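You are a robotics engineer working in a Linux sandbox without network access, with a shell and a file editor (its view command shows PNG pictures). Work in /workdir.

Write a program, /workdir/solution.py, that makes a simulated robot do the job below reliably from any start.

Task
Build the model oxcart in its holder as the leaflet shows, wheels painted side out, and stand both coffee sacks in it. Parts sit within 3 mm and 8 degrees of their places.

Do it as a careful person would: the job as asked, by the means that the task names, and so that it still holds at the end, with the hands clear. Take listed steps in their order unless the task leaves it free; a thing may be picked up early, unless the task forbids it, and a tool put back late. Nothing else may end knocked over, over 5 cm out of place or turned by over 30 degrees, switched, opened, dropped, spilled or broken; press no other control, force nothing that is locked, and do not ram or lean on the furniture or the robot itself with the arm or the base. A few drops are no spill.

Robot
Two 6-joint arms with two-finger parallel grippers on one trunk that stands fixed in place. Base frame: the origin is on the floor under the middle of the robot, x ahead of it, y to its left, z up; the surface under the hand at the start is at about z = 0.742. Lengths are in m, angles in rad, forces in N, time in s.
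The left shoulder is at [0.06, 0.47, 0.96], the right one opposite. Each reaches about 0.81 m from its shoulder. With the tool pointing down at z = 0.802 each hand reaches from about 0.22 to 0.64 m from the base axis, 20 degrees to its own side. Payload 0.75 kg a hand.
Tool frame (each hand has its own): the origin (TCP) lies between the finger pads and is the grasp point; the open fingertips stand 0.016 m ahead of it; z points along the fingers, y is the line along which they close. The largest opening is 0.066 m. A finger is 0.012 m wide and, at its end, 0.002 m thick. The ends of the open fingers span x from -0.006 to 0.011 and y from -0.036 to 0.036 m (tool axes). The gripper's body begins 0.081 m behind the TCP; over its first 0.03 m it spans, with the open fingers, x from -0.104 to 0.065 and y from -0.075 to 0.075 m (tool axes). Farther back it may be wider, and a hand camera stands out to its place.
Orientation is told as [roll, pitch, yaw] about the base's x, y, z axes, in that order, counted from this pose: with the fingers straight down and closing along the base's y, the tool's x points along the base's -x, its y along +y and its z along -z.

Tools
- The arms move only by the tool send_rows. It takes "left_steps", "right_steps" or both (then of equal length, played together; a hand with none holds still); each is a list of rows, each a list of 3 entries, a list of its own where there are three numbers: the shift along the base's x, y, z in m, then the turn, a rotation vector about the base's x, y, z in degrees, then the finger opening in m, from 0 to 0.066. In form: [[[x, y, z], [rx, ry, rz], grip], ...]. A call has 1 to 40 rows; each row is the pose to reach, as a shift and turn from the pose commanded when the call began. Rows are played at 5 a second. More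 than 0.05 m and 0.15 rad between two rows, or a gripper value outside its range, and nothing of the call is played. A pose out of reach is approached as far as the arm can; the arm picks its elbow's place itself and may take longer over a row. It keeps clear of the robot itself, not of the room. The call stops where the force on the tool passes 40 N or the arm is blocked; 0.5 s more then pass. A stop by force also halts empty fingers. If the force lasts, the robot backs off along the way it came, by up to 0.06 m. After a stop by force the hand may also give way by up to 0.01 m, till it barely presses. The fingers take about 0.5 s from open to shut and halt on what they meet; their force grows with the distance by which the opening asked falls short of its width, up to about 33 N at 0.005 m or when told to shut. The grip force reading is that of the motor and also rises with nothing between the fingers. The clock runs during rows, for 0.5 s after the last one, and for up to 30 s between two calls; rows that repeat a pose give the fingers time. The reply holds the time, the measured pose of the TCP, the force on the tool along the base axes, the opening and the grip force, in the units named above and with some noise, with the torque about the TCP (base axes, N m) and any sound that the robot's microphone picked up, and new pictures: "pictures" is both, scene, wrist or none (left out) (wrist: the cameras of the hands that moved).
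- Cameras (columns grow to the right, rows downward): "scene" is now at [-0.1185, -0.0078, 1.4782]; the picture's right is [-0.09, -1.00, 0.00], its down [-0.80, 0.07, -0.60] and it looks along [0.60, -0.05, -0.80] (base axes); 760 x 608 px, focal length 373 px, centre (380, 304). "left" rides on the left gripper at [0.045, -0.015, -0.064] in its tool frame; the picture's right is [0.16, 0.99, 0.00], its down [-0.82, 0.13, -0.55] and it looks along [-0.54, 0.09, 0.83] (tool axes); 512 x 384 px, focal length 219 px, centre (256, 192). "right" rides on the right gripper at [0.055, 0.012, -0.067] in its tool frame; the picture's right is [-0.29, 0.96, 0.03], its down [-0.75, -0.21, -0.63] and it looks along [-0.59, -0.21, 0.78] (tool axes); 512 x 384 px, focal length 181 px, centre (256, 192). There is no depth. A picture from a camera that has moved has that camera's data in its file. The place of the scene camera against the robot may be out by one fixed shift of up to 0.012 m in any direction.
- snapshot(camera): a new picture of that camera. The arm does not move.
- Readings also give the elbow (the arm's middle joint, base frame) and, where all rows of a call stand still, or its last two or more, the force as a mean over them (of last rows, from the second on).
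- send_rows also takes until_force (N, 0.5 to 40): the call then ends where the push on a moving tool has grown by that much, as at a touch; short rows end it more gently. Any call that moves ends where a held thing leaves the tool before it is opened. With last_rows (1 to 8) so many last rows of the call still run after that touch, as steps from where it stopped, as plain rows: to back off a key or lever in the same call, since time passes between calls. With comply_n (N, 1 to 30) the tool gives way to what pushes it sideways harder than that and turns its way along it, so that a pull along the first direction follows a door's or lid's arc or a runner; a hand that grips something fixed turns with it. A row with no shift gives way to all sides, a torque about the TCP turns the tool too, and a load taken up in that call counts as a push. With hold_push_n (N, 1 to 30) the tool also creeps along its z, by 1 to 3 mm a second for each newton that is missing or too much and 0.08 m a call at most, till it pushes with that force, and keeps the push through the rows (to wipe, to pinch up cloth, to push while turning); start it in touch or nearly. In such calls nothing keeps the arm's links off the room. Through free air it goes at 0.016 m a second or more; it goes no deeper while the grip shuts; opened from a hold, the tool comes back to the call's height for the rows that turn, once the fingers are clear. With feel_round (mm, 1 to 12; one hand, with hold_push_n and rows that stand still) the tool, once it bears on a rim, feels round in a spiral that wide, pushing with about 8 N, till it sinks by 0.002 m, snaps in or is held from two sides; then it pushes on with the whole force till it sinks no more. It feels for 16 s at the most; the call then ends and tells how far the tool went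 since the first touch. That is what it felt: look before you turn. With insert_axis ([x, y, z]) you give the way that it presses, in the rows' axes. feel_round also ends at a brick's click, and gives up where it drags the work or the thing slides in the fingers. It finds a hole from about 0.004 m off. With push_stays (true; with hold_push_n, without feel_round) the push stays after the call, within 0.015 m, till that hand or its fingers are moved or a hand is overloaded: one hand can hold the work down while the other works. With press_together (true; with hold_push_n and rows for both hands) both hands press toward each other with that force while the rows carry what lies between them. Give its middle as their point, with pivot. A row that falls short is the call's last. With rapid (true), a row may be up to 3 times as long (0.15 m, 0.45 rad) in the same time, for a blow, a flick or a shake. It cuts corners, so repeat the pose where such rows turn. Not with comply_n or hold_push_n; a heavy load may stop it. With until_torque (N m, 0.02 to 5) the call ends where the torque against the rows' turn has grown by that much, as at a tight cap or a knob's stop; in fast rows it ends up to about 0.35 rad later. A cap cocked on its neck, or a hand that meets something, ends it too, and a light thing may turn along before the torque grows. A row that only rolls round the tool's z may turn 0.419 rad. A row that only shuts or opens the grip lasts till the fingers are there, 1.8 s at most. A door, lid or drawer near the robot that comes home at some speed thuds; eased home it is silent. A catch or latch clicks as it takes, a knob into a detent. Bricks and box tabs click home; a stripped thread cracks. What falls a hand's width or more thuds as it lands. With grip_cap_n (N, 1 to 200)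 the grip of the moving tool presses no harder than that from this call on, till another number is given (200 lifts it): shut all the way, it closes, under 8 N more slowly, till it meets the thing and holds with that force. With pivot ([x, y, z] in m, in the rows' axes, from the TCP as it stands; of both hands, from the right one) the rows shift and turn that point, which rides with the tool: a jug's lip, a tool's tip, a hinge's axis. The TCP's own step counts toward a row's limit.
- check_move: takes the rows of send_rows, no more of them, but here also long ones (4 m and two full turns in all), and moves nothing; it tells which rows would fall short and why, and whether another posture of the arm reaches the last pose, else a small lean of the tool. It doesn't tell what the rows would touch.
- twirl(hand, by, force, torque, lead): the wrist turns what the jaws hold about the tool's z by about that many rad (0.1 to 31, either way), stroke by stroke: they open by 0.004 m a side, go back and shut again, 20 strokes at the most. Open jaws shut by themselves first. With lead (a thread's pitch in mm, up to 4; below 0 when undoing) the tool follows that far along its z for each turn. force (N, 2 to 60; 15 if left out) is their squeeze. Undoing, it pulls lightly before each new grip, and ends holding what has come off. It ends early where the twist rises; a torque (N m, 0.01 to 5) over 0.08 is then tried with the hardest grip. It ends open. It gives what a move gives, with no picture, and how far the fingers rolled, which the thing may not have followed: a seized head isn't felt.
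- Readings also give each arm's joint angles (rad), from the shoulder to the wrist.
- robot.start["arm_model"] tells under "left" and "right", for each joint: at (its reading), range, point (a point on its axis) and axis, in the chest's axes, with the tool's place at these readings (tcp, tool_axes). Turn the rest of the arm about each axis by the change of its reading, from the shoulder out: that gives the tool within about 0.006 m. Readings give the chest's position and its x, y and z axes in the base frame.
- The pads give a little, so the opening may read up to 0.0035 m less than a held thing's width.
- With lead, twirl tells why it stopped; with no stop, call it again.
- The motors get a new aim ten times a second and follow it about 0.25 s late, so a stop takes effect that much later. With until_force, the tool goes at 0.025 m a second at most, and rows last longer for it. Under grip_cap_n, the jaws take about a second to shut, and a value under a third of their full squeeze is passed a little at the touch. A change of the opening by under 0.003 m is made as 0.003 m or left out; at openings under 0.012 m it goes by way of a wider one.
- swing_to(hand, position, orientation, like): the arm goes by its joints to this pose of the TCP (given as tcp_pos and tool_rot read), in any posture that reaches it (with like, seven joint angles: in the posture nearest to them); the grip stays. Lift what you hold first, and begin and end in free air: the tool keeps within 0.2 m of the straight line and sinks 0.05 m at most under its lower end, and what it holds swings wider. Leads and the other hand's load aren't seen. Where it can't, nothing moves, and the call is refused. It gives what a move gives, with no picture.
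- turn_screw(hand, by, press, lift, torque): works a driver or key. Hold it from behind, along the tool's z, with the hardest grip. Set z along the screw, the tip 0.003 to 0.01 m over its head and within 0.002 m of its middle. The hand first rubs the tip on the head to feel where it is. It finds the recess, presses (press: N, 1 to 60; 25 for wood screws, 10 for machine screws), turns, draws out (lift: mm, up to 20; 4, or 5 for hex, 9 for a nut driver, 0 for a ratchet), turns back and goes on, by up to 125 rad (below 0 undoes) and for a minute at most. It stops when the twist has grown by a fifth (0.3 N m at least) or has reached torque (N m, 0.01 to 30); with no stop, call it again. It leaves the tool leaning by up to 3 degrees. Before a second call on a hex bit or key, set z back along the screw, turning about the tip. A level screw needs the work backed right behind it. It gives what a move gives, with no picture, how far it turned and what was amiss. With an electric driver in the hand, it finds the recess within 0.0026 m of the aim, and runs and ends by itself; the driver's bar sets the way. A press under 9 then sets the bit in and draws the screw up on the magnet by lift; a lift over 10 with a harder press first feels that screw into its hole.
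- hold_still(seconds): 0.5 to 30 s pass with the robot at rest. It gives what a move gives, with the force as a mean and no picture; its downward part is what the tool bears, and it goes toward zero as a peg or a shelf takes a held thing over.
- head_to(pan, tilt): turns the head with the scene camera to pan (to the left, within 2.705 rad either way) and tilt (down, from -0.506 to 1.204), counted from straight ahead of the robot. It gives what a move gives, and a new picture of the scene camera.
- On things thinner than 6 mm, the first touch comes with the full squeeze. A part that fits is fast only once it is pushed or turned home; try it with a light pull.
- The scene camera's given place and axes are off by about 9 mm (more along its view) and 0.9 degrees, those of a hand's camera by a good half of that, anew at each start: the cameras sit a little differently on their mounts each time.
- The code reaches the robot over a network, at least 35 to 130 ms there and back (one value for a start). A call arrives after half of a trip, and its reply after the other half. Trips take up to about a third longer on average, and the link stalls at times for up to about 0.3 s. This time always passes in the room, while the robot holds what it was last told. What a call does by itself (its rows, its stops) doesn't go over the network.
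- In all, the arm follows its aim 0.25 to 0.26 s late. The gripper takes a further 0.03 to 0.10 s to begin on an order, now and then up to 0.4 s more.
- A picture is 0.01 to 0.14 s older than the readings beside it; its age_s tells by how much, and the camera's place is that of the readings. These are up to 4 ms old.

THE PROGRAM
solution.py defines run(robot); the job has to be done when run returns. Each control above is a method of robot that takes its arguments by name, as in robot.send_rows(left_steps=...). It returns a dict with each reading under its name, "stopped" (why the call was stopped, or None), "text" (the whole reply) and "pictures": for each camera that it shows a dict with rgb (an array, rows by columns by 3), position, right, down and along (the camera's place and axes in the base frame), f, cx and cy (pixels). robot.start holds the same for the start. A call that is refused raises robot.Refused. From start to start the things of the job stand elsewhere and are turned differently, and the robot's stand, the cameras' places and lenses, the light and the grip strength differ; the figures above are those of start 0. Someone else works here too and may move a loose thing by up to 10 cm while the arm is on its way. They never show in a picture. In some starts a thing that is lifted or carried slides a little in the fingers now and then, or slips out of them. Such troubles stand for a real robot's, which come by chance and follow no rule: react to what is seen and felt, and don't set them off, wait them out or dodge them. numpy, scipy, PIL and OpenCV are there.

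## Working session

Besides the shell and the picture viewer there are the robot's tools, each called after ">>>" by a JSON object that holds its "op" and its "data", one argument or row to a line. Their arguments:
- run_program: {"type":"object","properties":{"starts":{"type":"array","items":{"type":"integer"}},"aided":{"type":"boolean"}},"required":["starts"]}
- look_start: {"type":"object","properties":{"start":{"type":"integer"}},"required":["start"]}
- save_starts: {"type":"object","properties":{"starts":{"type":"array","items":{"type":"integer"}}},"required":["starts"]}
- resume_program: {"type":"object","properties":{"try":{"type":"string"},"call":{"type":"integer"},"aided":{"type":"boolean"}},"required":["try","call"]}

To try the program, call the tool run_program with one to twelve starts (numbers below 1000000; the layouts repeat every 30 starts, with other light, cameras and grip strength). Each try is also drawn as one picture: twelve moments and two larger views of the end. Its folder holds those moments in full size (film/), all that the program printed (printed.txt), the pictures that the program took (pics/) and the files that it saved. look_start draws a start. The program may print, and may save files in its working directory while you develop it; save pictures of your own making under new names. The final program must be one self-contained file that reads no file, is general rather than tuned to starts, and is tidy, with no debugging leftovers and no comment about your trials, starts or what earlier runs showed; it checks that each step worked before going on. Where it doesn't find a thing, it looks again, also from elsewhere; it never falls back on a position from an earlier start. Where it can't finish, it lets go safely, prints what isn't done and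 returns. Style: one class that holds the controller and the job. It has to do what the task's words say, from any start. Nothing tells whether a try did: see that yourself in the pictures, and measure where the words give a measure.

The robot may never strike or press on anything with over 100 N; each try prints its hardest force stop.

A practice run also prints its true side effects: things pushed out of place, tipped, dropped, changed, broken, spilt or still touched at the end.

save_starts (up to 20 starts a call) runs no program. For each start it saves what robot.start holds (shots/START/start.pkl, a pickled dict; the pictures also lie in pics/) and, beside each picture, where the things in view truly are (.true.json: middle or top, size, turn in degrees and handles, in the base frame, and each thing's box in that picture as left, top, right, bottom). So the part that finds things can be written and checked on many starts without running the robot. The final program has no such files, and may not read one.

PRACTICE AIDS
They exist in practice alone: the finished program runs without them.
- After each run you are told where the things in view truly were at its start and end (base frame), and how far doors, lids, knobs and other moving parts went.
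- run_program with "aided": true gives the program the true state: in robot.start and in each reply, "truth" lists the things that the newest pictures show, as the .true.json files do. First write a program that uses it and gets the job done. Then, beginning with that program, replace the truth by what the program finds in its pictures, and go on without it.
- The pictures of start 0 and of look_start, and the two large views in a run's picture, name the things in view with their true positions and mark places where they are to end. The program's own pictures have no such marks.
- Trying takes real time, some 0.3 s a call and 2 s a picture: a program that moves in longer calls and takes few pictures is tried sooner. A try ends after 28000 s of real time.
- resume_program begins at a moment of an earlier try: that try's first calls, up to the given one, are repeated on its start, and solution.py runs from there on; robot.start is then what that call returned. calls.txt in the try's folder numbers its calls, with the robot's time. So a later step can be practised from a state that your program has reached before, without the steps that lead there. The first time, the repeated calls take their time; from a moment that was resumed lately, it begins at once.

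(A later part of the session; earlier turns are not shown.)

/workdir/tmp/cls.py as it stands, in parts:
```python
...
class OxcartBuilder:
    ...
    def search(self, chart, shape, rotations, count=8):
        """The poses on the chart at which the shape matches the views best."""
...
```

```bash
cd /workdir && cat src/60_see.py; cat dev/debug.py dev/t_job.py dev/mk.sh
```

```text
    # ------------------------------------------------------------ seeing

    @staticmethod
    def stated_eye(picture):
        left, _, right = np.linalg.svd(np.array([picture["right"], picture["down"], picture["along"]]).T)
        return pose(left @ right, picture["position"])

    def eye(self, view, tuning, stray):
        """The camera's pose when it took the view."""
        if view.camera == "scene":
            return view.stated @ nudged(np.eye(4), tuning[MOUNT["scene"]] + stray)
        tool = links(view.camera, view.read[view.camera] + tuning[OFFSETS[view.camera]] + stray)[2]
        return tool @ self.arms[view.camera].mount @ nudged(np.eye(4), tuning[MOUNT[view.camera]])

    def snap(self, camera):
        picture = self.note(self.robot.snapshot(camera=camera))["pictures"][camera]
        view = Record(camera=camera, rgb=np.ascontiguousarray(picture["rgb"], np.uint8), f=float(picture["f"]),
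                      centre=np.array([picture["cx"], picture["cy"]], np.float32) - 0.5, stated=self.stated_eye(picture),
                      cache={}, stray={"scene": np.zeros(6), **{side: arm.stray for side, arm in self.arms.items()}},
                      read={side: arm.read for side, arm in self.arms.items()},
                      gap={side: arm.gap for side, arm in self.arms.items()})
        self.register(view)
        self.latest[camera] = view
        return view

    def register(self, view):
        """Notes in the view where its camera and the robot's parts were."""
        view.eye, view.robot = self.eye(view, self.tuning, view.stray[view.camera]), []
        for side in SIDES:
            solids = arm_solids(side, view.read[side] + self.tuning[OFFSETS[side]] + view.stray[side], view.gap[side])
            view.robot += solids[:2] if side == view.camera else solids

    def sight(self, view, body, margin=0.3):
        """A body in a view, with what may stand in front of it."""
        others = [(*self.solid(other), 0 if other.kind in ("wheel", *SEATS) else margin)
                  for other in self.bodies if other.known and other is not body]
        others += [(*solid, 0.8) for solid in view.robot]
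        solids = [self.solid(body)] + others
        rays = np.array([apply(solid[1], solid[0].middle) for solid in solids]) - view.eye[:3, 3]
        radii = np.array([1.1 * MM * solid[0].radius for solid in solids]) + 0.005
        cones = np.where(radii < norm(rays), np.arcsin(np.minimum(radii / norm(rays), 1)), np.pi)
        ahead = ((np.arccos(np.clip(unit(rays) @ unit(rays[0]), -1, 1)) < cones + cones[0])
                 & (norm(rays) - radii < norm(rays[0]) + radii[0]))
        return Record(view=view, body=body, shape=body.shape,
                      screens=[(shape, np.linalg.inv(matrix) @ view.eye, swell)
                               for shape, matrix, swell in itertools.compress(others, ahead[1:])])

    def showing(self, view, body):
        """How much of the body's outline is in sight, less where it all runs one way."""
        edges = visible_edges(view, body.shape, inverse(view.eye) @ self.solid(body)[1], self.sight(view, body).screens)
        return 2 * np.sqrt(abs(np.linalg.det(edges.normal.T @ edges.normal)))

    def fit(self, views, doubts, rounds=3):
        """Lays bodies on the views without changing anything yet; doubts pairs each with its spread."""
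        bodies = [body for body, _ in doubts]
        sights = [self.sight(view, body) for view in views for body in bodies]
        postures = {id(view.stray[side]): view.stray[side] for view in views
                    for side in [view.camera] + [body.holder.side for body in bodies if body.holder]}

        def unpack(values):
            twists = values.reshape(-1, 6)
            return ({key: stray + twist for (key, stray), twist in zip(postures.items(), twists)},
                    [self.displaced(body, twist) for body, twist in zip(bodies, twists[len(postures):])])

        def place_all(values):
            (strays, frames), placed = unpack(values), []
            for view in views:
                back = inverse(self.eye(view, self.tuning, strays[id(view.stray[view.camera])]))
                for body, frame in zip(bodies, frames):
                    if body.holder:
                        side = body.holder.side
                        joints = view.read[side] + self.tuning[OFFSETS[side]] + strays[id(view.stray[side])]
                        frame = links(side, joints)[2] @ frame
                    placed.append(back @ scaled(frame, self.tuning[SCALE]))
            return np.array(placed)

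        spread = np.concatenate([STRAY] * len(postures) + [np.multiply(doubt, [MM] * 3 + [DEG] * 3) for _, doubt in doubts])
        values = fit_models(sights, place_all, np.zeros(len(spread)), np.diag(spread ** 2), rounds)[0]
        strays, frames = unpack(values)
        for sight, matrix in zip(sights, place_all(values)):
            sight.placed = matrix
        results = []
        for body, frame in zip(bodies, frames):
            own = [sight for sight in sights if sight.body is body and sight.count >= 6]
            weights = np.sqrt([sight.count for sight in own])
            weights /= weights.sum() + 1e-6
            scores = np.array([sight.score for sight in own]) / PLAIN_EDGES.get(body.kind, 1)
            results.append(Record(frame=frame, strays=list(zip(postures.values(), strays.values())), own=own,
                                  sights=sights,  # DEV
                                  score=weights @ scores, count=sum(sight.count for sight in own),
                                  worst=scores[[sight.count >= 60 for sight in own]].min(initial=1),
                                  backing=weights @ [sight.edges.backing.mean() for sight in own]))
        return results

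    def look(self, body, views, doubt, guides=()):
        """Corrects the poses of the body, its guides and the arms from the views; tells whether it shows there."""
        doubts = [(body, doubt)] + [(guide, SEATED) for guide in guides]
        results = self.fit(views, doubts + [(self.cart, FIXED)])[:-1]
        poor = [result.score < 0.8 for result in results]
        if any(poor):
            wider = [(other, np.multiply(spread, 3 if bad else 1)) for (other, spread), bad in zip(doubts, poor)]
            wider = self.fit(views, wider + [(self.cart, FIXED)], 4)[:-1]
            if sum(new.backing - old.backing for new, old in zip(wider, results)) > 0.05:
                results = wider
        self.seen = results[0]  # DEV
        if body.kind == "post" and results[0].score > 0.3 and self.turn_post(body, results[0]):
            raise Trouble("the post's grooves lie otherwise")
        if results[0].score < SHOWS or body.holder and results[0].worst < 0.8 * SHOWS:
            return False
        for stray, value in results[0].strays:
            stray[:] = value
        for (other, _), result in zip(doubts, results):
            if result.score >= SHOWS:
                other.pose = result.frame
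        for view in views:
            self.register(view)
        return True

    def displaced(self, body, twist):
        """The body's pose shifted, and turned about its core; a post's faces stay flat on the fingers."""
        core = shift(body.shape.core * self.mm)
        frame = nudged(body.pose @ core, twist)
        skew = wrap(bearing(frame[1]), QUARTER)
        if body.holder and body.kind == "post" and abs(skew) < 15 * DEG:
            frame = frame @ pose(rz(skew))
        return frame @ inverse(core)

    def viewpoint(self, arm, target, heading, lean, distance, roll=None, avoid=(), margin=20, subjects=()):
        """Joint angles from which the hand's camera sees the target and the subjects, about from the wished direction."""
        lens = apply(arm.mount, self.tuning[MOUNT[arm.side]][:3])
        grid = np.array(list(itertools.product(np.arange(-6, 6) * 25 * DEG, np.arange(-3, 4) * 12 * DEG)))
        gazes = np.array([aim(heading + a, np.clip(lean + b, 0, 80 * DEG)) for a, b in grid])
        rolls = np.array([rz(k * np.pi / 6) @ ry(0.28) for k in range(12)])
        ranges = distance * np.array([1, 1.25, 1.6, 2.2])
        tools = np.zeros((len(gazes), len(rolls), len(ranges), 4, 4))
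        tools[..., :3, :3] = (gazes[:, None] @ rolls)[:, :, None]
        eyes = target - gazes[:, None, None, :, 2] * ranges[:, None] + 0 * tools[..., :3, 3]
        tools[..., :3, 3] = eyes - tools[..., :3, :3] @ lens
        joints = joints_for(arm.side, tools)
        cost = (0.3 * strain(joints) + 8 * (1 - gazes[:, :, 2] @ aim(heading, lean)[:, 2])[:, None, None]
                + 3 * np.log(ranges / distance))
        cost += np.nan_to_num(0.15 * np.abs(joints - self.joints(arm)).max(axis=-1) if roll is None
                              else 0.5 * np.abs(joints[..., 5] - roll))
        obstacles = self.obstacles(arm) + list(avoid)
        screens = self.scenery(self.cart, *subjects) + (list(avoid) or self.robot_solids(OTHER[arm.side]))
        for shape, matrix in screens:
            back = np.linalg.inv(matrix)
            if distance_to(shape, apply(back, [target]))[0] > 0:
                hidden = cast(shape, apply(back, target), apply(back, eyes[:, 0].reshape(-1, 3))) < 1
                cost += 5 * hidden.reshape(-1, 1, len(ranges))
        view, found = Record(**vars(self.latest[arm.side])), []
        view.gap = {side: other.gap for side, other in self.arms.items()}
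        for index in np.argsort(cost, axis=None)[:400]:
            choice = joints.reshape(-1, 6)[index]
            if np.isfinite(choice).all() and self.arm_room(arm, choice, obstacles, margin + 1) >= margin:
                view.read = {side: choice - self.tuning[OFFSETS[side]] if other is arm else other.read
                             for side, other in self.arms.items()}
                self.register(view)
                found.append((cost.flat[index] - sum(np.log(10 + self.showing(view, body)) for body in subjects), choice))
                if len(found) >= (50 if subjects else 1):
                    break
        if not found:
            raise Trouble("nowhere to look from")
        return min(found, key=lambda entry: entry[0])[1]

    def peer(self, arm, point, turned, lean, distance, **wishes):
        """Brings a hand's camera to look at a point, turned from the arm's own heading by so many degrees."""
        heading = bearing(point - SHOULDERS[arm.side]) + turned * np.sign(SHOULDERS[arm.side][1]) * DEG
        if not arm.held and arm.grip < WIDE and self.arm_room(arm, self.joints(arm), self.obstacles(arm), 31) > 30:
            self.set_grip(arm, WIDE)
        self.travel(arm, self.viewpoint(arm, point, heading, lean * DEG, distance, **wishes))

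    def views_of(self, point, distance, subjects=()):
        """Pictures of a point from several sides, by each free hand that gets near it."""
        views = []
        for side, arm in self.arms.items():
            for wish in ((-50, 50), (0, 20), (50, 50)) if norm(point - SHOULDERS[side]) < 0.85 and not arm.held else ():
                with contextlib.suppress(Trouble):
                    self.make_way(arm)
                    self.peer(arm, point, *self.rng.normal(wish, 7), distance, margin=35, subjects=subjects)
                    views.append(self.snap(side))
        return views or [self.snap("scene")]

    def tour(self, scatter=0.0):
        """Yields views of the cart and of the whole table, taken from above anything that may stand there."""
        unknown = (make_shape([(box((150, 950), 700, (0, 105)), "plain")], spacing=50), scaled(shift(self.table * UP)))
        for arm in self.arms.values():
            self.make_way(arm)
            side = np.sign(SHOULDERS[arm.side][1])
            for x, y, turned, lean, distance, roll in SURVEY:
                point = apply(self.cart.pose, [x * MM, 0, -0.03]) if y is None else np.array([x * MM, side * y * MM, self.table])
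                with contextlib.suppress(Trouble):
                    self.peer(arm, self.rng.normal(point, [0.04 * scatter, 0.04 * scatter, 0]),
                              *self.rng.normal((turned, lean), (20 * scatter, 8 * scatter)), distance * MM,
                              roll=side * roll * DEG, avoid=[unknown], margin=30)
                    yield self.snap(arm.side)
            self.park(arm)

    # ------------------------------------------------------------ calibrating

    @staticmethod
    def cart_frame(tuning):
        return pose(rz(tuning[CART][3]), tuning[CART][:3])

    def adopt(self, tuning):
        self.tuning = tuning
        self.cart.pose = self.cart_frame(tuning)
        self.table = self.cart.pose[2, 3] - BED_HEIGHT * self.mm

    def fit_mount(self, arm, views):
        """Finds where the camera sits on the hand from the fingers in its pictures, and returns the doubt."""
        sights = [Record(view=view, shape=SHAPES["finger tip"], screens=(), matrix=matrix)
                  for view in views for _, matrix in fingers_at(np.eye(4), view.gap[arm.side])]

        def place_all(values):
            return np.array([inverse(arm.mount @ nudged(np.eye(4), values)) @ sight.matrix for sight in sights])

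        results = []
        for place in itertools.product((-7, 0, 7), (-7, 0, 7), (-12, 0, 12)):
            found = fit_models(sights, place_all, np.r_[place, 0, 0, 0] * MM, np.diag([3, 3, 5, 6, 6, 6]) ** 2 * 1e-6, 4)
            results.append((np.mean([darkness(sight) for sight in sights]), found))
        self.tuning[MOUNT[arm.side]], doubt = max(results, key=lambda result: result[0])[1]
        return doubt + np.diag([0.3, 0.3, 0.3, 2, 2, 2]) ** 2 * 1e-6

    def learn_from(self, view, doubt):
        """Corrects the tuning from the cart in one view, and returns the doubt that is left."""
        self.register(view)
        sight = self.sight(view, self.cart, 4)

        def place_all(values):
            return (inverse(self.eye(view, values, values[35:])) @ scaled(self.cart_frame(values), values[SCALE]))[None]

        joint = np.diag(np.r_[np.zeros(35), STRAY ** 2])
        joint[:35, :35] = doubt
        values, joint = fit_models([sight], place_all, np.r_[self.tuning, np.zeros(6)], joint, 4)
        view.score = sight.score
        if sight.count < 60 or sight.score < 0.6:
            return doubt
        self.adopt(values[:35])
        return joint[:35, :35]

    def find_leaflet(self, view, yaws):
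        """Finds the place and size of the leaflet, which stands in the arms' way."""
        def place_all(values):
            return (inverse(view.eye) @ scaled(pose(rz(values[2]), [*values[:2], self.table]), values[3]))[None]

        self.register(view)
        leaflet, results = self.add_body("leaflet"), []
        for frame in self.search(self.chart([view]), leaflet.shape, yaws):
            leaflet.pose = frame
            sight, values = self.sight(view, leaflet), np.r_[frame[:2, 3], bearing(frame[:, 0]), 1]
            for doubt in (1, 0.4):
                values, _ = fit_models([sight], place_all, values, np.diag([0.015, 0.015, 0.04, 0.04]) ** 2 * doubt ** 2)
            results.append((sight.score * sight.count, values))
        x, y, yaw, leaflet.size = max(results, key=lambda result: result[0])[1]
        leaflet.pose, leaflet.known = pose(rz(yaw), [x, y, self.table]), True
        return leaflet

    def calibrate(self):
        """Finds the cart, and with it the model's size and the errors of the joints and cameras."""
        scene = self.snap("scene")
        chart, yaws = self.chart([scene]), [rz(angle * DEG) for angle in range(-40, 41, 4)]
        self.cart = self.add_body("cart", self.search(chart, SHAPES["cart"], yaws)[0])
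        self.tuning[CART] = np.r_[self.cart.pose[:3, 3], bearing(self.cart.pose[:, 0])]
        first = np.diag(np.r_[50, 20, 20, 8, 50, 6, 6, 12, 12, 12, 12, [0] * 12, [20, 6, 6, 40, 15, 40] * 2] * 1e-3) ** 2
        fingers = {side: [] for side in SIDES}
        for side, arm in self.arms.items():
            for opening in (0.025, WIDE):
                self.set_grip(arm, opening)
                fingers[side].append(self.snap(side))
            first[MOUNT[side], MOUNT[side]] = self.fit_mount(arm, fingers[side])
        doubt, views = self.learn_from(scene, first), [scene]
        leaflet, first_eye = self.find_leaflet(scene, yaws), scene.eye
        for view in self.tour():
            views.append(view)
            doubt = self.learn_from(view, doubt)
        doubt = first / 4
        for side, arm in self.arms.items():
            fingers[side][-1].rgb = np.uint8(np.mean([view.rgb for view in views if view.camera == side], axis=0))
            doubt[MOUNT[side], MOUNT[side]] = self.fit_mount(arm, fingers[side]) / 4
        for view in sorted(views, key=lambda view: -view.score):
            doubt = self.learn_from(view, doubt)
        leaflet.pose = self.eye(scene, self.tuning, 0) @ inverse(first_eye) @ leaflet.pose
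        for view in views:
            self.register(view)
        return views



# ======================= development harness
import pickle, time, os, sys, traceback
cv2.setNumThreads(1)
try:
    import ctypes, glob as _g
    for _f in _g.glob(os.path.dirname(np.__file__)+'/../*.libs/*openblas*'):
        _l=ctypes.CDLL(_f)
        for _n in ('scipy_openblas_set_num_threads64_','scipy_openblas_set_num_threads','openblas_set_num_threads64_','openblas_set_num_threads'):
            if hasattr(_l,_n): getattr(_l,_n)(1)
except Exception: pass
np.set_printoptions(precision=2, suppress=True, linewidth=220, legacy='1.25')
class Counted:
    def __init__(s, robot): s.r=robot; s.start=robot.start; s.Refused=robot.Refused; s.n=0; s.clock=0; s.wait=0; s.truth={}
    def __getattr__(s, k):
        def f(**a):
            t=time.time(); s.n+=1; r=getattr(s.r,k)(**a); s.wait+=time.time()-t; s.clock=r.get('clock',s.clock); s.last=r
            if r.get('truth'): s.truth=r['truth']
            if r.get('stopped') or 'heard' in r.get('text',''): LOG('!!',k,r.get('stopped'),[l for l in r['text'].split('\n') if 'heard' in l or 'stopped' in l])
            return r
        return f
def LOG(*a):
    with open('log.txt','a') as f: print(f'[{ROBOT.n} {ROBOT.clock:.0f}s]',*[round(float(x),2) if isinstance(x,(float,np.floating)) else x for x in a],file=f)
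def strip(v): return Record(**{**{k:x for k,x in vars(v).items() if k not in('clear','robot')},'cache':{}})
class Pk(pickle.Pickler):
    def persistent_id(s,o):
        if isinstance(o,Record):
            for k,v in SHAPES.items():
                if v is o: return k
class Un(pickle.Unpickler):
    def persistent_load(s,k): return SHAPES[k]
def state(s): return {**{k:v for k,v in vars(s).items() if k not in('robot','seen','tried','rated')},'latest':{k:thin(v) for k,v in s.latest.items()}}
def thin(v): return Record(**{k:x for k,x in vars(v).items() if k not in('rgb','robot','cache')})
def show(c): return '>'.join(f"{s.action.__name__[0]}{s.arm.side[0].upper()}{np.arccos(-s.tool[2,2])/DEG*np.sign(s.tool[2,0]+1e-3):.0f}"+(f"d{s.drop}" if getattr(s,'drop',0) else '')+(f"!{x:.0f}" if (x:=s.cost+strain(joints_for(s.arm.side,s.tool)))>2.5 else '') for s in c)
def r1(x): return np.round(x,1).tolist()
class Dev(OxcartBuilder):
    def learn_from(s, view, doubt):
        d=super().learn_from(view,doubt)
        return d
    def follow(s, arm, path, *a, **k):
        q0=s.joints(arm);super().follow(arm,path,*a,**k);T=links(arm.side,path[-1])[2]
        with open('moves.txt','a') as f: print(ROBOT.n,arm.side[0],arm.held.kind[:3] if arm.held else '-',*a,'go',r1((T-links(arm.side,q0)[2])[:3,3]*1e3),'err',r1((s.tool(arm)-T)[:3,3]*1e3),'q',r1((s.joints(arm)-path[-1])*1e3),'lag',r1((arm.aim-arm.read)*1e3),''.join(map(str,arm.way*1)), file=f)
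    def snap(s, camera):
        v=super().snap(camera); v.truth=ROBOT.last.get('truth'); v.call=ROBOT.n; os.makedirs('v',exist_ok=True); cv2.imwrite('v/%d.png'%v.call,v.rgb); return v
    def look(s, body, views, doubt, guides=()):
        with open('looks.pkl','ab') as f: Pk(f).dump((ROBOT.n,state(s),body,[thin(v) for v in views],doubt,guides))
        p=body.pose; w=s.where(body)
        try: return super().look(body,views,doubt,guides)
        finally:
            r=s.seen;k=[1e3]*3+[1/DEG]*3
            LOG('  look',body.kind[:4],'%.2f/%.2f'%(r.score,r.backing),' '.join('%s%s%d:%.1f'%(x.view.camera[0],x.body.kind[0].upper(),x.count,x.score) for x in r.sights[-6:]),'d',r1(twist_between(p,body.pose)*k),'w',r1((s.where(body)-w)[:3,3]*1e3))
    def offset(s, body, target):
        o=super().offset(body,target);LOG('  offset',r1(o));return o
    def set_grip(s, arm, opening):
        super().set_grip(arm,opening)
        if opening==0: LOG('  gap',arm.gap*1e3,'of',getattr(arm,'width',0)*1e3)
    def plan(s, body, target, aside=False):
        with open('ckpt.pkl','ab') as f: Pk(f).dump((ROBOT.n,state(s)))
        c=super().plan(body,target,aside);LOG('PLAN',[i for i,g in enumerate(LEAFLET) if g is target][0],body.kind,'aside'*aside,show(c),r1(s.where(body)[:3,3]*1e3));return c
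    def plan_drag(s, body, strokes):
        c=super().plan_drag(body,strokes);LOG('DRAG',body.kind,show([c]),r1(body.pose[:3,3]*1e3),r1(c.stroke*1e3));print('(drag)',end='');return c
    def seek(s, body):
        try: return super().seek(body)
        finally: LOG('SEEK',body.kind,body.known,body.pose is None or (r1(body.pose[:3,3]*1e3),r1(body.pose[:3,2])),[(round(float(r.score),2),r.count) for r in getattr(s,'tried',[])])
    def recover(s, t, step):
        LOG('TROUBLE',t); s.troubles=getattr(s,'troubles',0)+1
        if s.troubles>LIMIT: raise SystemError('too many troubles')
        return super().recover(t,step)
    def bring(s, body, target, aside=False):
        t=getattr(s,'troubles',0);ok=super().bring(body,target,aside);t=getattr(s,'troubles',0)-t
        LOG('DONE' if ok else 'FAILED',body.kind);print(body.kind[:2]+'~'*aside+'*'*t+('' if ok else ' FAILED'),end=' ')
        if ROBOT.clock>UNTIL: raise SystemError('time')
        return ok
    def put_away(s, body):
        LOG('AWAY',body.kind);print('(away)',end='');return super().put_away(body)
    def review(s, bodies):
        with open('ckpt.pkl','ab') as f: Pk(f).dump((ROBOT.n,state(s)))
        LOG('REVIEW');return super().review(bodies)
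    def take_stock(s, views):
        super().take_stock(views);LOG('stock',r1(s.tuning*1e3),[x.kind for x in s.bodies if not x.known])
        with open('stock.pkl','wb') as f: Pk(f).dump((state(s),[thin(v) for v in views]))
LIMIT,UNTIL=12,1e9
def resume(b,run,call):
    with open(f'/workdir/runs/{run}/ckpt.pkl','rb') as f:
        while True:
            n,st=Un(f).load()
            if n==call: break
    vars(b).update(st);b.troubles=0;ROBOT.n=call;b.note(ROBOT.start)
    for v in b.latest.values(): v.rgb=np.zeros((384,512,3),np.uint8)
    for x in b.bodies:
        for k in ('home','entered'):
            g=getattr(x,k)
            if g: setattr(x,k,[t for t in LEAFLET if t.kind==g.kind and np.allclose(t.place,g.place,atol=3)][0])
def run(robot):
    global ROBOT
    ROBOT=Counted(robot); t=time.time(); b=Dev(ROBOT) if robot.start.get('clock',0)<1 else object.__new__(Dev); b.robot=ROBOT
    try: test(b)
    except Exception: LOG(traceback.format_exc()); print(traceback.format_exc()[-300:] if not isinstance(sys.exc_info()[1],SystemError) else sys.exc_info()[1])
    print(f'calls {ROBOT.n} clock {ROBOT.clock:.0f} real {time.time()-t:.0f} wait {ROBOT.wait:.0f} cpu {time.process_time():.0f}')
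def test(b):
    global LIMIT,UNTIL
    LIMIT,UNTIL=10,5000
    b.work()
#!/bin/sh
cd /workdir
if [ -z "$1" ]; then cat src/*.py > solution.py; else cat src/*.py dev/debug.py dev/t_$1.py > solution.py; fi
python -c "import ast;ast.parse(open('solution.py').read())"
```

```bash
cd /workdir && cat src/25_models.py src/40_kin.py; cat dev/fake.py | head -80; cat dev/load.py | head -60
```

```text
def hole(outline, normal=UP):
    return outline, normal, "hole", "plain"


def cart_shape():
    axle = lathe([(4.3, -AXLE_TIP), (5.6, 3 - AXLE_TIP), (5.6, AXLE_TIP - 3), (4.3, AXLE_TIP)])
    solids = [(box(72, 50, (-13.7, 0)), "orange"), (box((-200.2, -50), 7, (-25.7, POLE_TOP)), "orange"),
              (box(10.9, SHOULDER_Y, (-34.5, -13.7)), "orange"), (axle @ rx(QUARTER) + [0, 0, AXLE_Z], "pale"),
              (box((-174.6, 64.4), 39.4, (-BED_HEIGHT, -77.8)), "brown"),
              (box((11.6, 49.8), 29.7, (-77.8, -13.7)), "brown"), (box((-49.8, -11.6), 29.7, (-77.8, -13.7)), "brown"),
              (box((-165, -145.6), 11.6, (-77.8, -25.7)), "brown")]
    marks = [hole(ring(6.36, 0, 4, x, y)) for x, y in SOCKETS] + [hole(ring(2.4, POLE_TOP, 12, POLE_HOLE))]
    for y in (-AXLE_HOLE, AXLE_HOLE):
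        rim = ring(2.1, AXLE_Z, 12, 0, y)
        marks.append(hole(rim + np.outer(np.sqrt(5.6 ** 2 - rim[:, 0] ** 2), UP)))
    marks += [(ring(3.8, -77.5, 12, x, y), UP, "white", "brown") for x in (-69.9, -160.4) for y in (-27.9, 27.9)]
    return make_shape(solids, marks)


def wheel_shape():
    star = np.array([rz(k * np.pi / 16) @ [20 if k % 2 else 28, 0, 7.7] for k in range(32)])
    kite = np.array([(52, 0, 7.7), (37.5, 5.9, 7.7), (28, 0, 7.7), (37.5, -5.9, 7.7)])
    return make_shape([(lathe([(12.9, 7.7), (12.9, 23.1)]), "blue"), (lathe([(55.7, 0), (55.7, 7.7)], 48), "black")],
                      [hole(ring(6.5, 23.1)), hole(ring(6.5)[::-1], -UP), (star, UP, "white", "blue")]
                      + [(kite @ rz(k * np.pi / 8), UP, "yellow", "brown") for k in range(16)])


def post_shape():
    rails = [np.vstack([box((a, 7.9), (b, c), (0, 50)), box((a + 1.1, 6.8), (b + 1.1, c - 1.1), (0, 51.2))])
             for a, b, c in ((3, -7.9, -2.85), (2.85, 2.85, 7.9))]
    return make_shape([(points, "blue") for points in (box((-7.9, 4.1), (-7.9, 4.1), (0, 55.2)), rails[0][:, [1, 0, 2]], *rails)]
                      + [(np.vstack([box(4.2, 4.2, (-10.3, 0)), box(3.3, 3.3, (-11.8, 0))]), "pale"),
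                         (lathe([(2.6, 55.2), (4.3, 57.7), (5.05, 61.1), (1.9, 64.7)], 16) - [1.9, 1.9, 0], "yellow")])


def board_shape(half, rosettes):
    arch = [(half * u, 56.3 - 11.3 * u * u) for u in np.linspace(-1, 1, 9)]
    return make_shape([(slab([(-half, 0), (half, 0)] + arch, 2.4), "orange")],
                      [(ring(8.2, 2.4, 16, x, 22.8) @ face.T, face[:, 2], "blue", "orange")
                       for x in rosettes for face in (rx(QUARTER), rz(np.pi) @ rx(QUARTER))])


def yoke_shape():
    wing = ([(9.4, 0), (17.7, 0), (22.9, 7), (22.9, 19.6), (13.2, 15.6), (8.3, 6.9), (8.3, 3)],
            [(22.9, 7), (35.2, 10), (35.2, 21.6), (22.9, 19.6)], [(35.2, 10), (47.1, 7), (50.4, 17.9), (35.2, 21.6)],
            [(47.1, 7), (52.4, 0), (61.8, 0), (66.2, 12), (62, 21.6), (50.4, 17.9)])
    return make_shape([(box(13.2, 7.9, (6.9, 15.6)), "red")]
                      + [(slab(outline, 7.7) * [k, 1, 1], "red") for outline in wing for k in (-1, 1)],
                      [hole(ring(2.4, 15.6, 12))])


QUARTER = np.pi / 2
BED_HEIGHT, AXLE_Z, AXLE_TIP, AXLE_HOLE, SHOULDER_Y, POLE_TOP, POLE_HOLE = 84.1, -25.5, 104.1, 94.6, 53.6, -14.0, -182.3
SOCKETS = [(-60.1, -38.05), (60.1, -38.05), (60.1, 38.05), (-60.1, 38.05)]
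SEATS = {"block": [("post", (x, 0, 25.6)) for x in (-75, -25, 25, 75)],
         "rack": [(kind, (0, y, 8.3)) for kind, y in zip(("side board", "end board") * 2, (-60, -20, 20, 60))]}
WEDGE = np.array([(8.4, 0, 17), (-1.3, 0, 16.6), (8.4, 1.7, 17), (-1.3, 1.7, 16.6),
                  (19, 4.7, -35.6), (19, 24.6, -35.6), (-24.5, 6.2, -47.8), (-24.5, 26, -47.8)])
SHAPES = {
    "cart": cart_shape(), "wheel": wheel_shape(), "post": post_shape(), "yoke": yoke_shape(),
    "side board": board_shape(55.2, (-25.2, 25.2)), "end board": board_shape(33.2, (0,)),
    "collar": make_shape([(lathe([(10.9, 0), (10.9, 8.2)]), "yellow")], [hole(ring(6.5, 8.2)), hole(ring(6.5)[::-1], -UP)]),
    "pin": make_shape([(lathe([(5.7, 0), (5.7, 10.9), (3.4, 14)]), "red"),
                       (lathe([(0.9, -19.8), (1.65, -16.5), (1.65, 0)], 16), "brass")]),
    "sack": make_shape([(lathe([(17, 0), (21.7, 7.5), (21.6, 41), (15.6, 51.3), (7.3, 61)]), "burlap"),
                        (lathe([(7.3, 61), (10.8, 68.3)]), "burlap")]),
    "block": make_shape([(box(100, (-85, 25), (0, 25.6)), "plain")], [hole(ring(2.5, 25.6, 12, x, -60)) for x in (-50, 0, 50)]),
    "rack": make_shape([(box(45, 85, (0, 18.9)), "plain")]),
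    "leaflet": make_shape([(slab([(0, 3), (0, 0), (150, 260), (149, 261)], 210), "white")], spacing=3),
    "base plate": make_shape([(box((-100, 176), 620, (790, 838)), "black")], spacing=15),
    "finger tip": make_shape([(WEDGE, "black")]),
    "finger": make_shape([(WEDGE, "black"), (slab([(18, -34), (27, -42), (27, -52), (20, -75), (-18, -75), (-26, -48)], 12)
                                             + [0, 17, 0], "black")], spacing=2),
    "palm": make_shape([(box(18, 76, (-99, -76)), "black"), (box((0, 66), 20, (-86, -81)), "black"),
                        (box(30, 30, (-225, -97)), "black"),
                        (slab([(-105, -95), (-116, -128), (-70, -150), (0, -150), (0, -128)], 21), "black")], spacing=5),
    "forearm": make_shape([(lathe([(42, -35), (36, 320)], 8), "black")], spacing=10),
    "upper arm": make_shape([(slab([(-50, -220), (50, -220), (95, 335), (-30, 335)], 60), "black")], spacing=20),
}
ROUGH = {"wheel": make_shape(SHAPES["wheel"].solids),
         "post": make_shape([(box(7.9, 7.9, (0, 55)), "blue"), (lathe([(3, 55), (5, 61.4), (1.9, 64.7)], 16), "yellow")])}

# ---------------------------------------------------------------- the arms

SIDES = ("left", "right")
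OTHER = {"left": "right", "right": "left"}
SHOULDERS = {"left": np.array([0.06, 0.47, 0.96]), "right": np.array([0.06, -0.47, 0.96])}
READING_SIGNS = {"left": np.array([-1, 1, 1, -1, 1, -1]), "right": np.ones(6)}
UPPER_ARM, FOREARM, HAND = np.array([0.05955, 0, 0.3]), 0.3, 0.19974
LOWEST, HIGHEST = np.array([-2.0, -1.3, 0.3, -2.7, 0.2, -3.0]), np.array([2.0, 1.2, 2.9, 2.7, 2.15, 3.0])
WIDE, FINGER_TIPS, FINGER_ENDS = 0.066, np.array([0.0035, 0, 0.012]), np.array([0.0035, 0, 0.0168])


def links(side, joints):
    """The frames of the upper arm, the forearm and the tool."""
    upper = pose(rz(joints[0]) @ ry(joints[1]), SHOULDERS[side])
    fore = upper @ pose(ry(joints[2]), UPPER_ARM)
    wrist = rz(joints[3]) @ ry(joints[4]) @ rz(joints[5])
    return upper, fore, fore @ pose(wrist, FOREARM * UP + HAND * wrist[:, 2])


def joints_for(side, tools, strict=True):
    """Joint angles for any array of tool poses; out of reach they are not numbers if strict, else at their ends."""
    wrist = tools[..., :3, 3] - HAND * tools[..., :3, 2] - SHOULDERS[side]
    upper, crook = norm(UPPER_ARM), np.arctan2(UPPER_ARM[0], UPPER_ARM[2])
    bend = np.arccos(np.clip(((wrist * wrist).sum(axis=-1) - upper ** 2 - FOREARM ** 2) / (2 * upper * FOREARM), -1, 1))
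    waist = np.arctan2(wrist[..., 1], wrist[..., 0])
    lift = (np.arctan2(norm(wrist[..., :2]), wrist[..., 2])
            - np.arctan2(FOREARM * np.sin(bend), upper + FOREARM * np.cos(bend)))
    cw, sw, cp, sp = (f(a)[..., None] for a in (waist, lift + bend) for f in (np.cos, np.sin))
    outward, y = cw * tools[..., 0, :3] + sw * tools[..., 1, :3], cw * tools[..., 1, :3] - sw * tools[..., 0, :3]
    x, z = cp * outward - sp * tools[..., 2, :3], sp * outward + cp * tools[..., 2, :3]
    joints = np.stack([waist, lift - crook, bend + crook, np.arctan2(y[..., 2], x[..., 2]),
                       np.arccos(np.clip(z[..., 2], -1, 1)), np.arctan2(z[..., 1], -z[..., 0])], axis=-1)
    if not strict:
        joints[..., 1] -= np.maximum(LOWEST[2] - joints[..., 2], 0) / 2
        return np.clip(joints, LOWEST, HIGHEST)
    return np.where(((joints > LOWEST) & (joints < HIGHEST)).all(axis=-1, keepdims=True), joints, np.nan)


def strain(joints):
    """A cost that grows toward the ends of the joints' ranges, infinite out of reach."""
    room = np.minimum(joints - LOWEST, HIGHEST - joints) / [0.3, 0.15, 0.7, 0.6, 0.35, 0.3]
    return np.nan_to_num((6 * np.maximum(1 - room, 0) ** 3 + 40 * np.maximum(0.25 - room, 0)).sum(axis=-1), nan=np.inf)


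def lead(joints):
    """By how much the aims must lead the joints against weight and friction: turning back, turning on."""
    reach = UPPER_ARM @ [np.cos(joints[1]), 0, np.sin(joints[1])] + FOREARM * np.sin(joints[1] + joints[2])
    sag = np.array([0, 2 + 38 * reach, 8.5, 0, 2, 0])
    friction = np.array([2.5, 5 + sag[1] / 3, 6, 1.5, 1.5, 1.5])
    return np.array([-sag - friction, -sag + friction]) * 1e-3


def scaled(frame, scale=1.0):
    return frame * [scale * MM, scale * MM, scale * MM, 1]


def fingers_at(tool, gap):
    return [(SHAPES["finger"], scaled(tool @ shift([0, k * gap / 2, 0])) * [1, k, 1, 1]) for k in (1, -1)]


def arm_solids(side, joints, gap):
    upper, fore, tool = links(side, joints)
    return fingers_at(tool, gap) + [(SHAPES["palm"], scaled(tool)), (SHAPES["forearm"], scaled(fore)),
                                    (SHAPES["upper arm"], scaled(upper))]

# offline dry run of the job with a kinematic robot and blind looks
exec(open('/workdir/dev/load.py').read())
exec(compile(open('/workdir/dev/debug.py').read(),'/workdir/dev/debug.py','exec'))
class R:
    class Refused(Exception): pass
    def __init__(s,start): s.start=start;s.r=dict(start)
    def send_rows(s,**k):
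        for h in SIDES:
            if h+'_steps' in k:
                a,b_,g=k[h+'_steps'][-1];arm=B.arms[h];q=joints_for(h,nudged(links(h,arm.aim)[2],np.r_[a,np.radians(b_)]),False)
                assert np.isfinite(q).all(),'aim out of range'
                q=q-np.choose(arm.way,lead(q))
                s.r[h+'_joint angles']=np.insert(q*READING_SIGNS[h],2,0);s.r[h+'_finger_gap']=g or max(arm.width-.001,0);s.r[h+'_tcp_pos']=links(h,q)[2][:3,3];s.r['clock']+=.5+.2*len(k[h+'_steps'])
        return dict(s.r,stopped=None)
    snapshot=swing_to=hold_still=send_rows
class F(Dev):
    def look(s,*a,**k): return True
    def find_in_hand(s,*a): return True
    def fit(s,v,d,*a): return [Record(frame=d[0][0].pose,backing=1)]
    def seek(s,x):
        x.known=x.pose is not None
        if not x.known: raise Trouble('lost')
    def snap(s,c): return s.latest.get(c)
    def best_views(s,v,b): return v
    def showing(s,v,b): return 1
os.makedirs('/workdir/tmp/fake',exist_ok=True);os.chdir('/workdir/tmp/fake')
for n in map(int,sys.argv[1:]):
    B=layout(n,F);st={'clock':0}
    for h,a in B.arms.items(): st.update({h+'_joint angles':np.insert(a.read*READING_SIGNS[h],2,0),h+'_finger_gap':WIDE,h+'_tcp_pos':links(h,a.read)[2][:3,3]})
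    ROBOT=B.robot=Counted(R(st));t=time.time();print(n,[x.kind for x in B.bodies if not x.known],end=': ');LIMIT=6
    os.system(f'rm -rf /workdir/tmp/fake/{n}');os.makedirs(f'/workdir/tmp/fake/{n}');os.chdir(f'/workdir/tmp/fake/{n}')
    for a in B.arms.values(): B.park(a)
    try: B.clear_the_site();B.build()
    except SystemError as e: print(e,end='')
    print(ROBOT.n,round(ROBOT.clock),round(time.time()-t),flush=True)
# offline: a builder restored from a survey
exec(open('/workdir/dev/lib.py').read())
exec(compile(''.join(open(f).read() for f in sorted(glob.glob('/workdir/src/[5-8]*.py'))),'/workdir/tmp/cls.py','exec'))
open('/workdir/tmp/cls.py','w').write(''.join(open(f).read() for f in sorted(glob.glob('/workdir/src/[5-8]*.py'))))
cv2.setNumThreads(1);np.set_printoptions(precision=2,legacy='1.25')
NAMES={'painted wheel':'wheel','axle collar':'collar','grooved post':'post','linchpin':'pin','ox yoke':'yoke','little coffee sack':'sack','post block':'block'}
def surveys():
    out={}
    for f in sorted(glob.glob('/workdir/runs/*/survey.pkl')): out[int(f.split('start')[1].split('/')[0])]=f
    return dict(sorted(out.items()))
def load(f,cls=None):
    if isinstance(f,int): f=surveys()[f]
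    d=pickle.load(open(f,'rb'));b=(cls or OxcartBuilder)(Record(start=d['start']))
    b.cart=b.add_body('cart',np.eye(4));b.adopt(d['tuning']);b.leaflet=b.add_body('leaflet',d['leaflet']);T={}
    for i,v in enumerate(d['views']):
        v.stray={s:np.zeros(6) for s in MOUNT}
        b.register(v)
        for t in getattr(v,'truth',None) or d['start'].get('truth') or []: T[t['name'],tuple(t['centre'])]=t
    b.truth=list(T.values());return b,d['views']
def truth_of(b,kind,frame):
    c=apply(frame,SHAPES[kind].middle*b.mm);ts=[t for t in b.truth if NAMES.get(t['name'],t['name'])==kind]
    if not ts: return np.full(3,999.),0
    t=min(ts,key=lambda t:norm(c-t['centre']));return (c-t['centre'])*1000,wrap(bearing(frame[:,0])-t['yaw']*DEG)/DEG
def draw(b,v,bodies=None,k=2,crop=None):
    im=cv2.resize(v.rgb[...,::-1],None,fx=k,fy=k,interpolation=cv2.INTER_CUBIC)
    for body in bodies or [x for x in b.bodies if x.known]:
        e=visible_edges(v,body.shape,inverse(v.eye)@b.solid(body)[1],b.sight(v,body).screens)
        for p in e.pixel: cv2.circle(im,tuple(np.rint((p+.5)*k-.5).astype(int)),0,(0,255,0),-1)
    return im
def stocked_load(n,cls=None):
    b,views=load(n,cls)
    for k,p in pickle.load(open(f'/workdir/tmp/stock{n}.pkl','rb'))[2:]: setattr(b,k,b.add_body(k,p))
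    b.outline_table()
    if os.path.exists(f'/workdir/tmp/leaf{n}.pkl'): b.leaflet.pose,b.leaflet.size=pickle.load(open(f'/workdir/tmp/leaf{n}.pkl','rb'))
    return b,views
def closeup(b,v,bodies,size=400,half=None,plain=False):
    c=apply(inverse(v.eye),np.mean([apply(b.solid(x)[1],x.shape.middle) for x in bodies],axis=0));p=project(v,c)
    h=(half or bodies[0].shape.radius*1.3)*MM*v.f/c[2];k=size/(2*h);M=np.array([[k,0,-k*(p[0]-h)],[0,k,-k*(p[1]-h)]])
    im=cv2.warpAffine(v.rgb[...,::-1],M,(size,size),flags=cv2.INTER_CUBIC)
    for body in [] if plain else bodies:
        e=visible_edges(v,body.shape,inverse(v.eye)@b.solid(body)[1],b.sight(v,body).screens)
        for q in e.pixel: cv2.circle(im,tuple(np.rint(M@np.r_[q,1]).astype(int)),1,(0,255,0),-1)
    return im
class Un(pickle.Unpickler):
    def persistent_load(s,k): return SHAPES[k]
def records(f):
    with open(f,'rb') as h:
        while True:
            try: yield Un(h).load()
            except EOFError: return
def revive(st,cls=None):
    b=object.__new__(cls or OxcartBuilder);vars(b).update(st)
    if not hasattr(b,'latest'): b.latest={s:Record(camera=s,f=200.,centre=np.array([256,192.]),stray={k:np.zeros(6) for k in MOUNT}) for s in SIDES}
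    for v in b.latest.values():
        if not hasattr(v,'rgb'): v.rgb=np.zeros((384,512,3),np.uint8)
    for x in b.bodies:
        vars(x).setdefault('origin',None);vars(x).setdefault('setbacks',0)
    for x in b.bodies:
        for k in ('home','entered'):
            g=getattr(x,k)
```

```bash
cd /workdir && cat > dev/pickscores.py <<'E'
import glob,re,collections,numpy as np,sys
D=collections.defaultdict(list)
for run in sys.argv[1:]:
  for f in sorted(glob.glob(f'runs/{run}_*/log.txt')):
    on=False
    for l in open(f):
        if 'PLAN' in l: on=bool(re.search(r' p[LR]',l))
        elif ' gap ' in l or 'TROUBLE' in l: on=False
        elif on and ' look ' in l:
            m=re.search(r'\[(\d+) .*look (.{3,4}) ([\d.]+)/',l); D[m[2]].append((float(m[3]),f.split('/')[1][:3]+'_'+f.split('start')[1].split('/')[0]+':'+m[1]))
for k,v in D.items():
    v.sort(); print(k,len(v),np.percentile([x[0] for x in v],[5,25,50]).round(2),v[:7])
E
python dev/pickscores.py 023 024; cat dev/ed.py; cat src/10_geom.py | sed -n 1,103p | grep -A1 '^def \|^[A-Z]' | grep -v '^--' | head -70
```

```text
coll 92 [0.82 0.88 0.94] [(0.02, '024_34:198'), (0.36, '024_71:318'), (0.76, '024_77:193'), (0.81, '024_33:237'), (0.81, '024_69:261'), (0.83, '024_33:235'), (0.83, '024_33:243')]
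whee 55 [0.92 0.96 0.97] [(0.14, '024_77:100'), (0.87, '024_71:91'), (0.91, '024_71:89'), (0.92, '024_71:87'), (0.95, '024_69:147'), (0.95, '024_69:149'), (0.95, '024_77:75')]
rack 2 [0.86 0.87 0.88] [(0.86, '024_31:335'), (0.91, '024_34:147')]
pin 120 [0.71 0.85 0.89] [(0.49, '024_31:490'), (0.5, '024_31:485'), (0.5, '024_31:487'), (0.53, '024_67:420'), (0.61, '024_32:401'), (0.66, '024_77:313'), (0.71, '024_32:387')]
post 90 [0.65 0.83 0.92] [(0.59, '024_34:462'), (0.6, '024_34:412'), (0.63, '024_34:410'), (0.64, '024_34:458'), (0.65, '024_33:438'), (0.65, '024_34:408'), (0.65, '024_34:456')]
side 42 [0.7  0.85 0.88] [(0.63, '024_67:723'), (0.64, '024_71:692'), (0.7, '024_71:690'), (0.72, '024_67:721'), (0.73, '024_71:688'), (0.75, '024_67:719'), (0.82, '024_77:638')]
end  39 [0.81 0.86 0.91] [(0.78, '024_77:707'), (0.79, '024_77:704'), (0.81, '024_77:783'), (0.82, '024_71:785'), (0.83, '024_77:702'), (0.83, '024_77:781'), (0.84, '024_33:639')]
yoke 18 [0.86 0.89 0.94] [(0.86, '024_34:792'), (0.86, '024_67:870'), (0.86, '024_67:872'), (0.89, '024_34:790'), (0.89, '024_71:820'), (0.9, '024_34:788'), (0.9, '024_71:816')]
sack 30 [0.61 0.77 0.81] [(0.58, '024_77:947'), (0.59, '024_77:949'), (0.63, '024_77:945'), (0.7, '024_71:924'), (0.7, '024_71:926'), (0.74, '024_33:834'), (0.74, '024_71:922')]
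def sub(f,*pairs):
    import glob
    f=glob.glob('/workdir/src/%s_*.py'%f)[0] if isinstance(f,int) else f
    s=open(f).read()
    for a,b in zip(pairs[::2],pairs[1::2]):
        if isinstance(a,tuple):
            i=s.index(a[0]);j=s.index(a[1],i+1) if a[1] else len(s);s=s[:i]+b+s[j:]
        else:
            assert a in s,(f,a)
            s=s.replace(a,b)
    open(f,'w').write(s)
MM = 0.001
DEG = np.pi / 180
UP = np.array([0.0, 0.0, 1.0])

def dot(a, b):
    return np.einsum("...i,...i->...", a, b)
def norm(vector):
    return np.sqrt(dot(vector, vector))
def grey(colours):
    return (colours[..., :1] + colours[..., 1:2] + colours[..., 2:]) / 3
def turn(vector):
    return cv2.Rodrigues(np.array(vector, float))[0]
def turn_vector(rotation):
    r = rotation
def rx(angle):
    return turn([angle, 0, 0])
def ry(angle):
    return turn([0, angle, 0])
def rz(angle):
    return turn([0, 0, angle])
def pose(rotation=None, place=(0, 0, 0)):
    result = np.eye(4)
def shift(vector):
    return pose(place=vector)
def inverse(frame):
    back = frame[:3, :3].T
def nudged(frame, twist):
    """The frame shifted by twist[:3] and turned about its own origin by twist[3:]."""
def twist_between(start, end):
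    return np.r_[end[:3, 3] - start[:3, 3], turn_vector(end[:3, :3] @ start[:3, :3].T)]
def apply(frame, points):
    return np.asarray(points, float) @ frame[:3, :3].T + frame[:3, 3]
def unit(vector):
    return vector / (norm(vector)[..., None] + 1e-12)
def wrap(angle, period=2 * np.pi):
    return (angle + period / 2) % period - period / 2
def bearing(vector):
    return np.arctan2(vector[1], vector[0])
def angle_between(a, b):
    return np.arccos(np.clip(unit(a) @ unit(b), -1, 1))
def aim(heading, lean, roll=0.0):
    """Tool axes with the fingers leaning from straight down toward a heading."""
```

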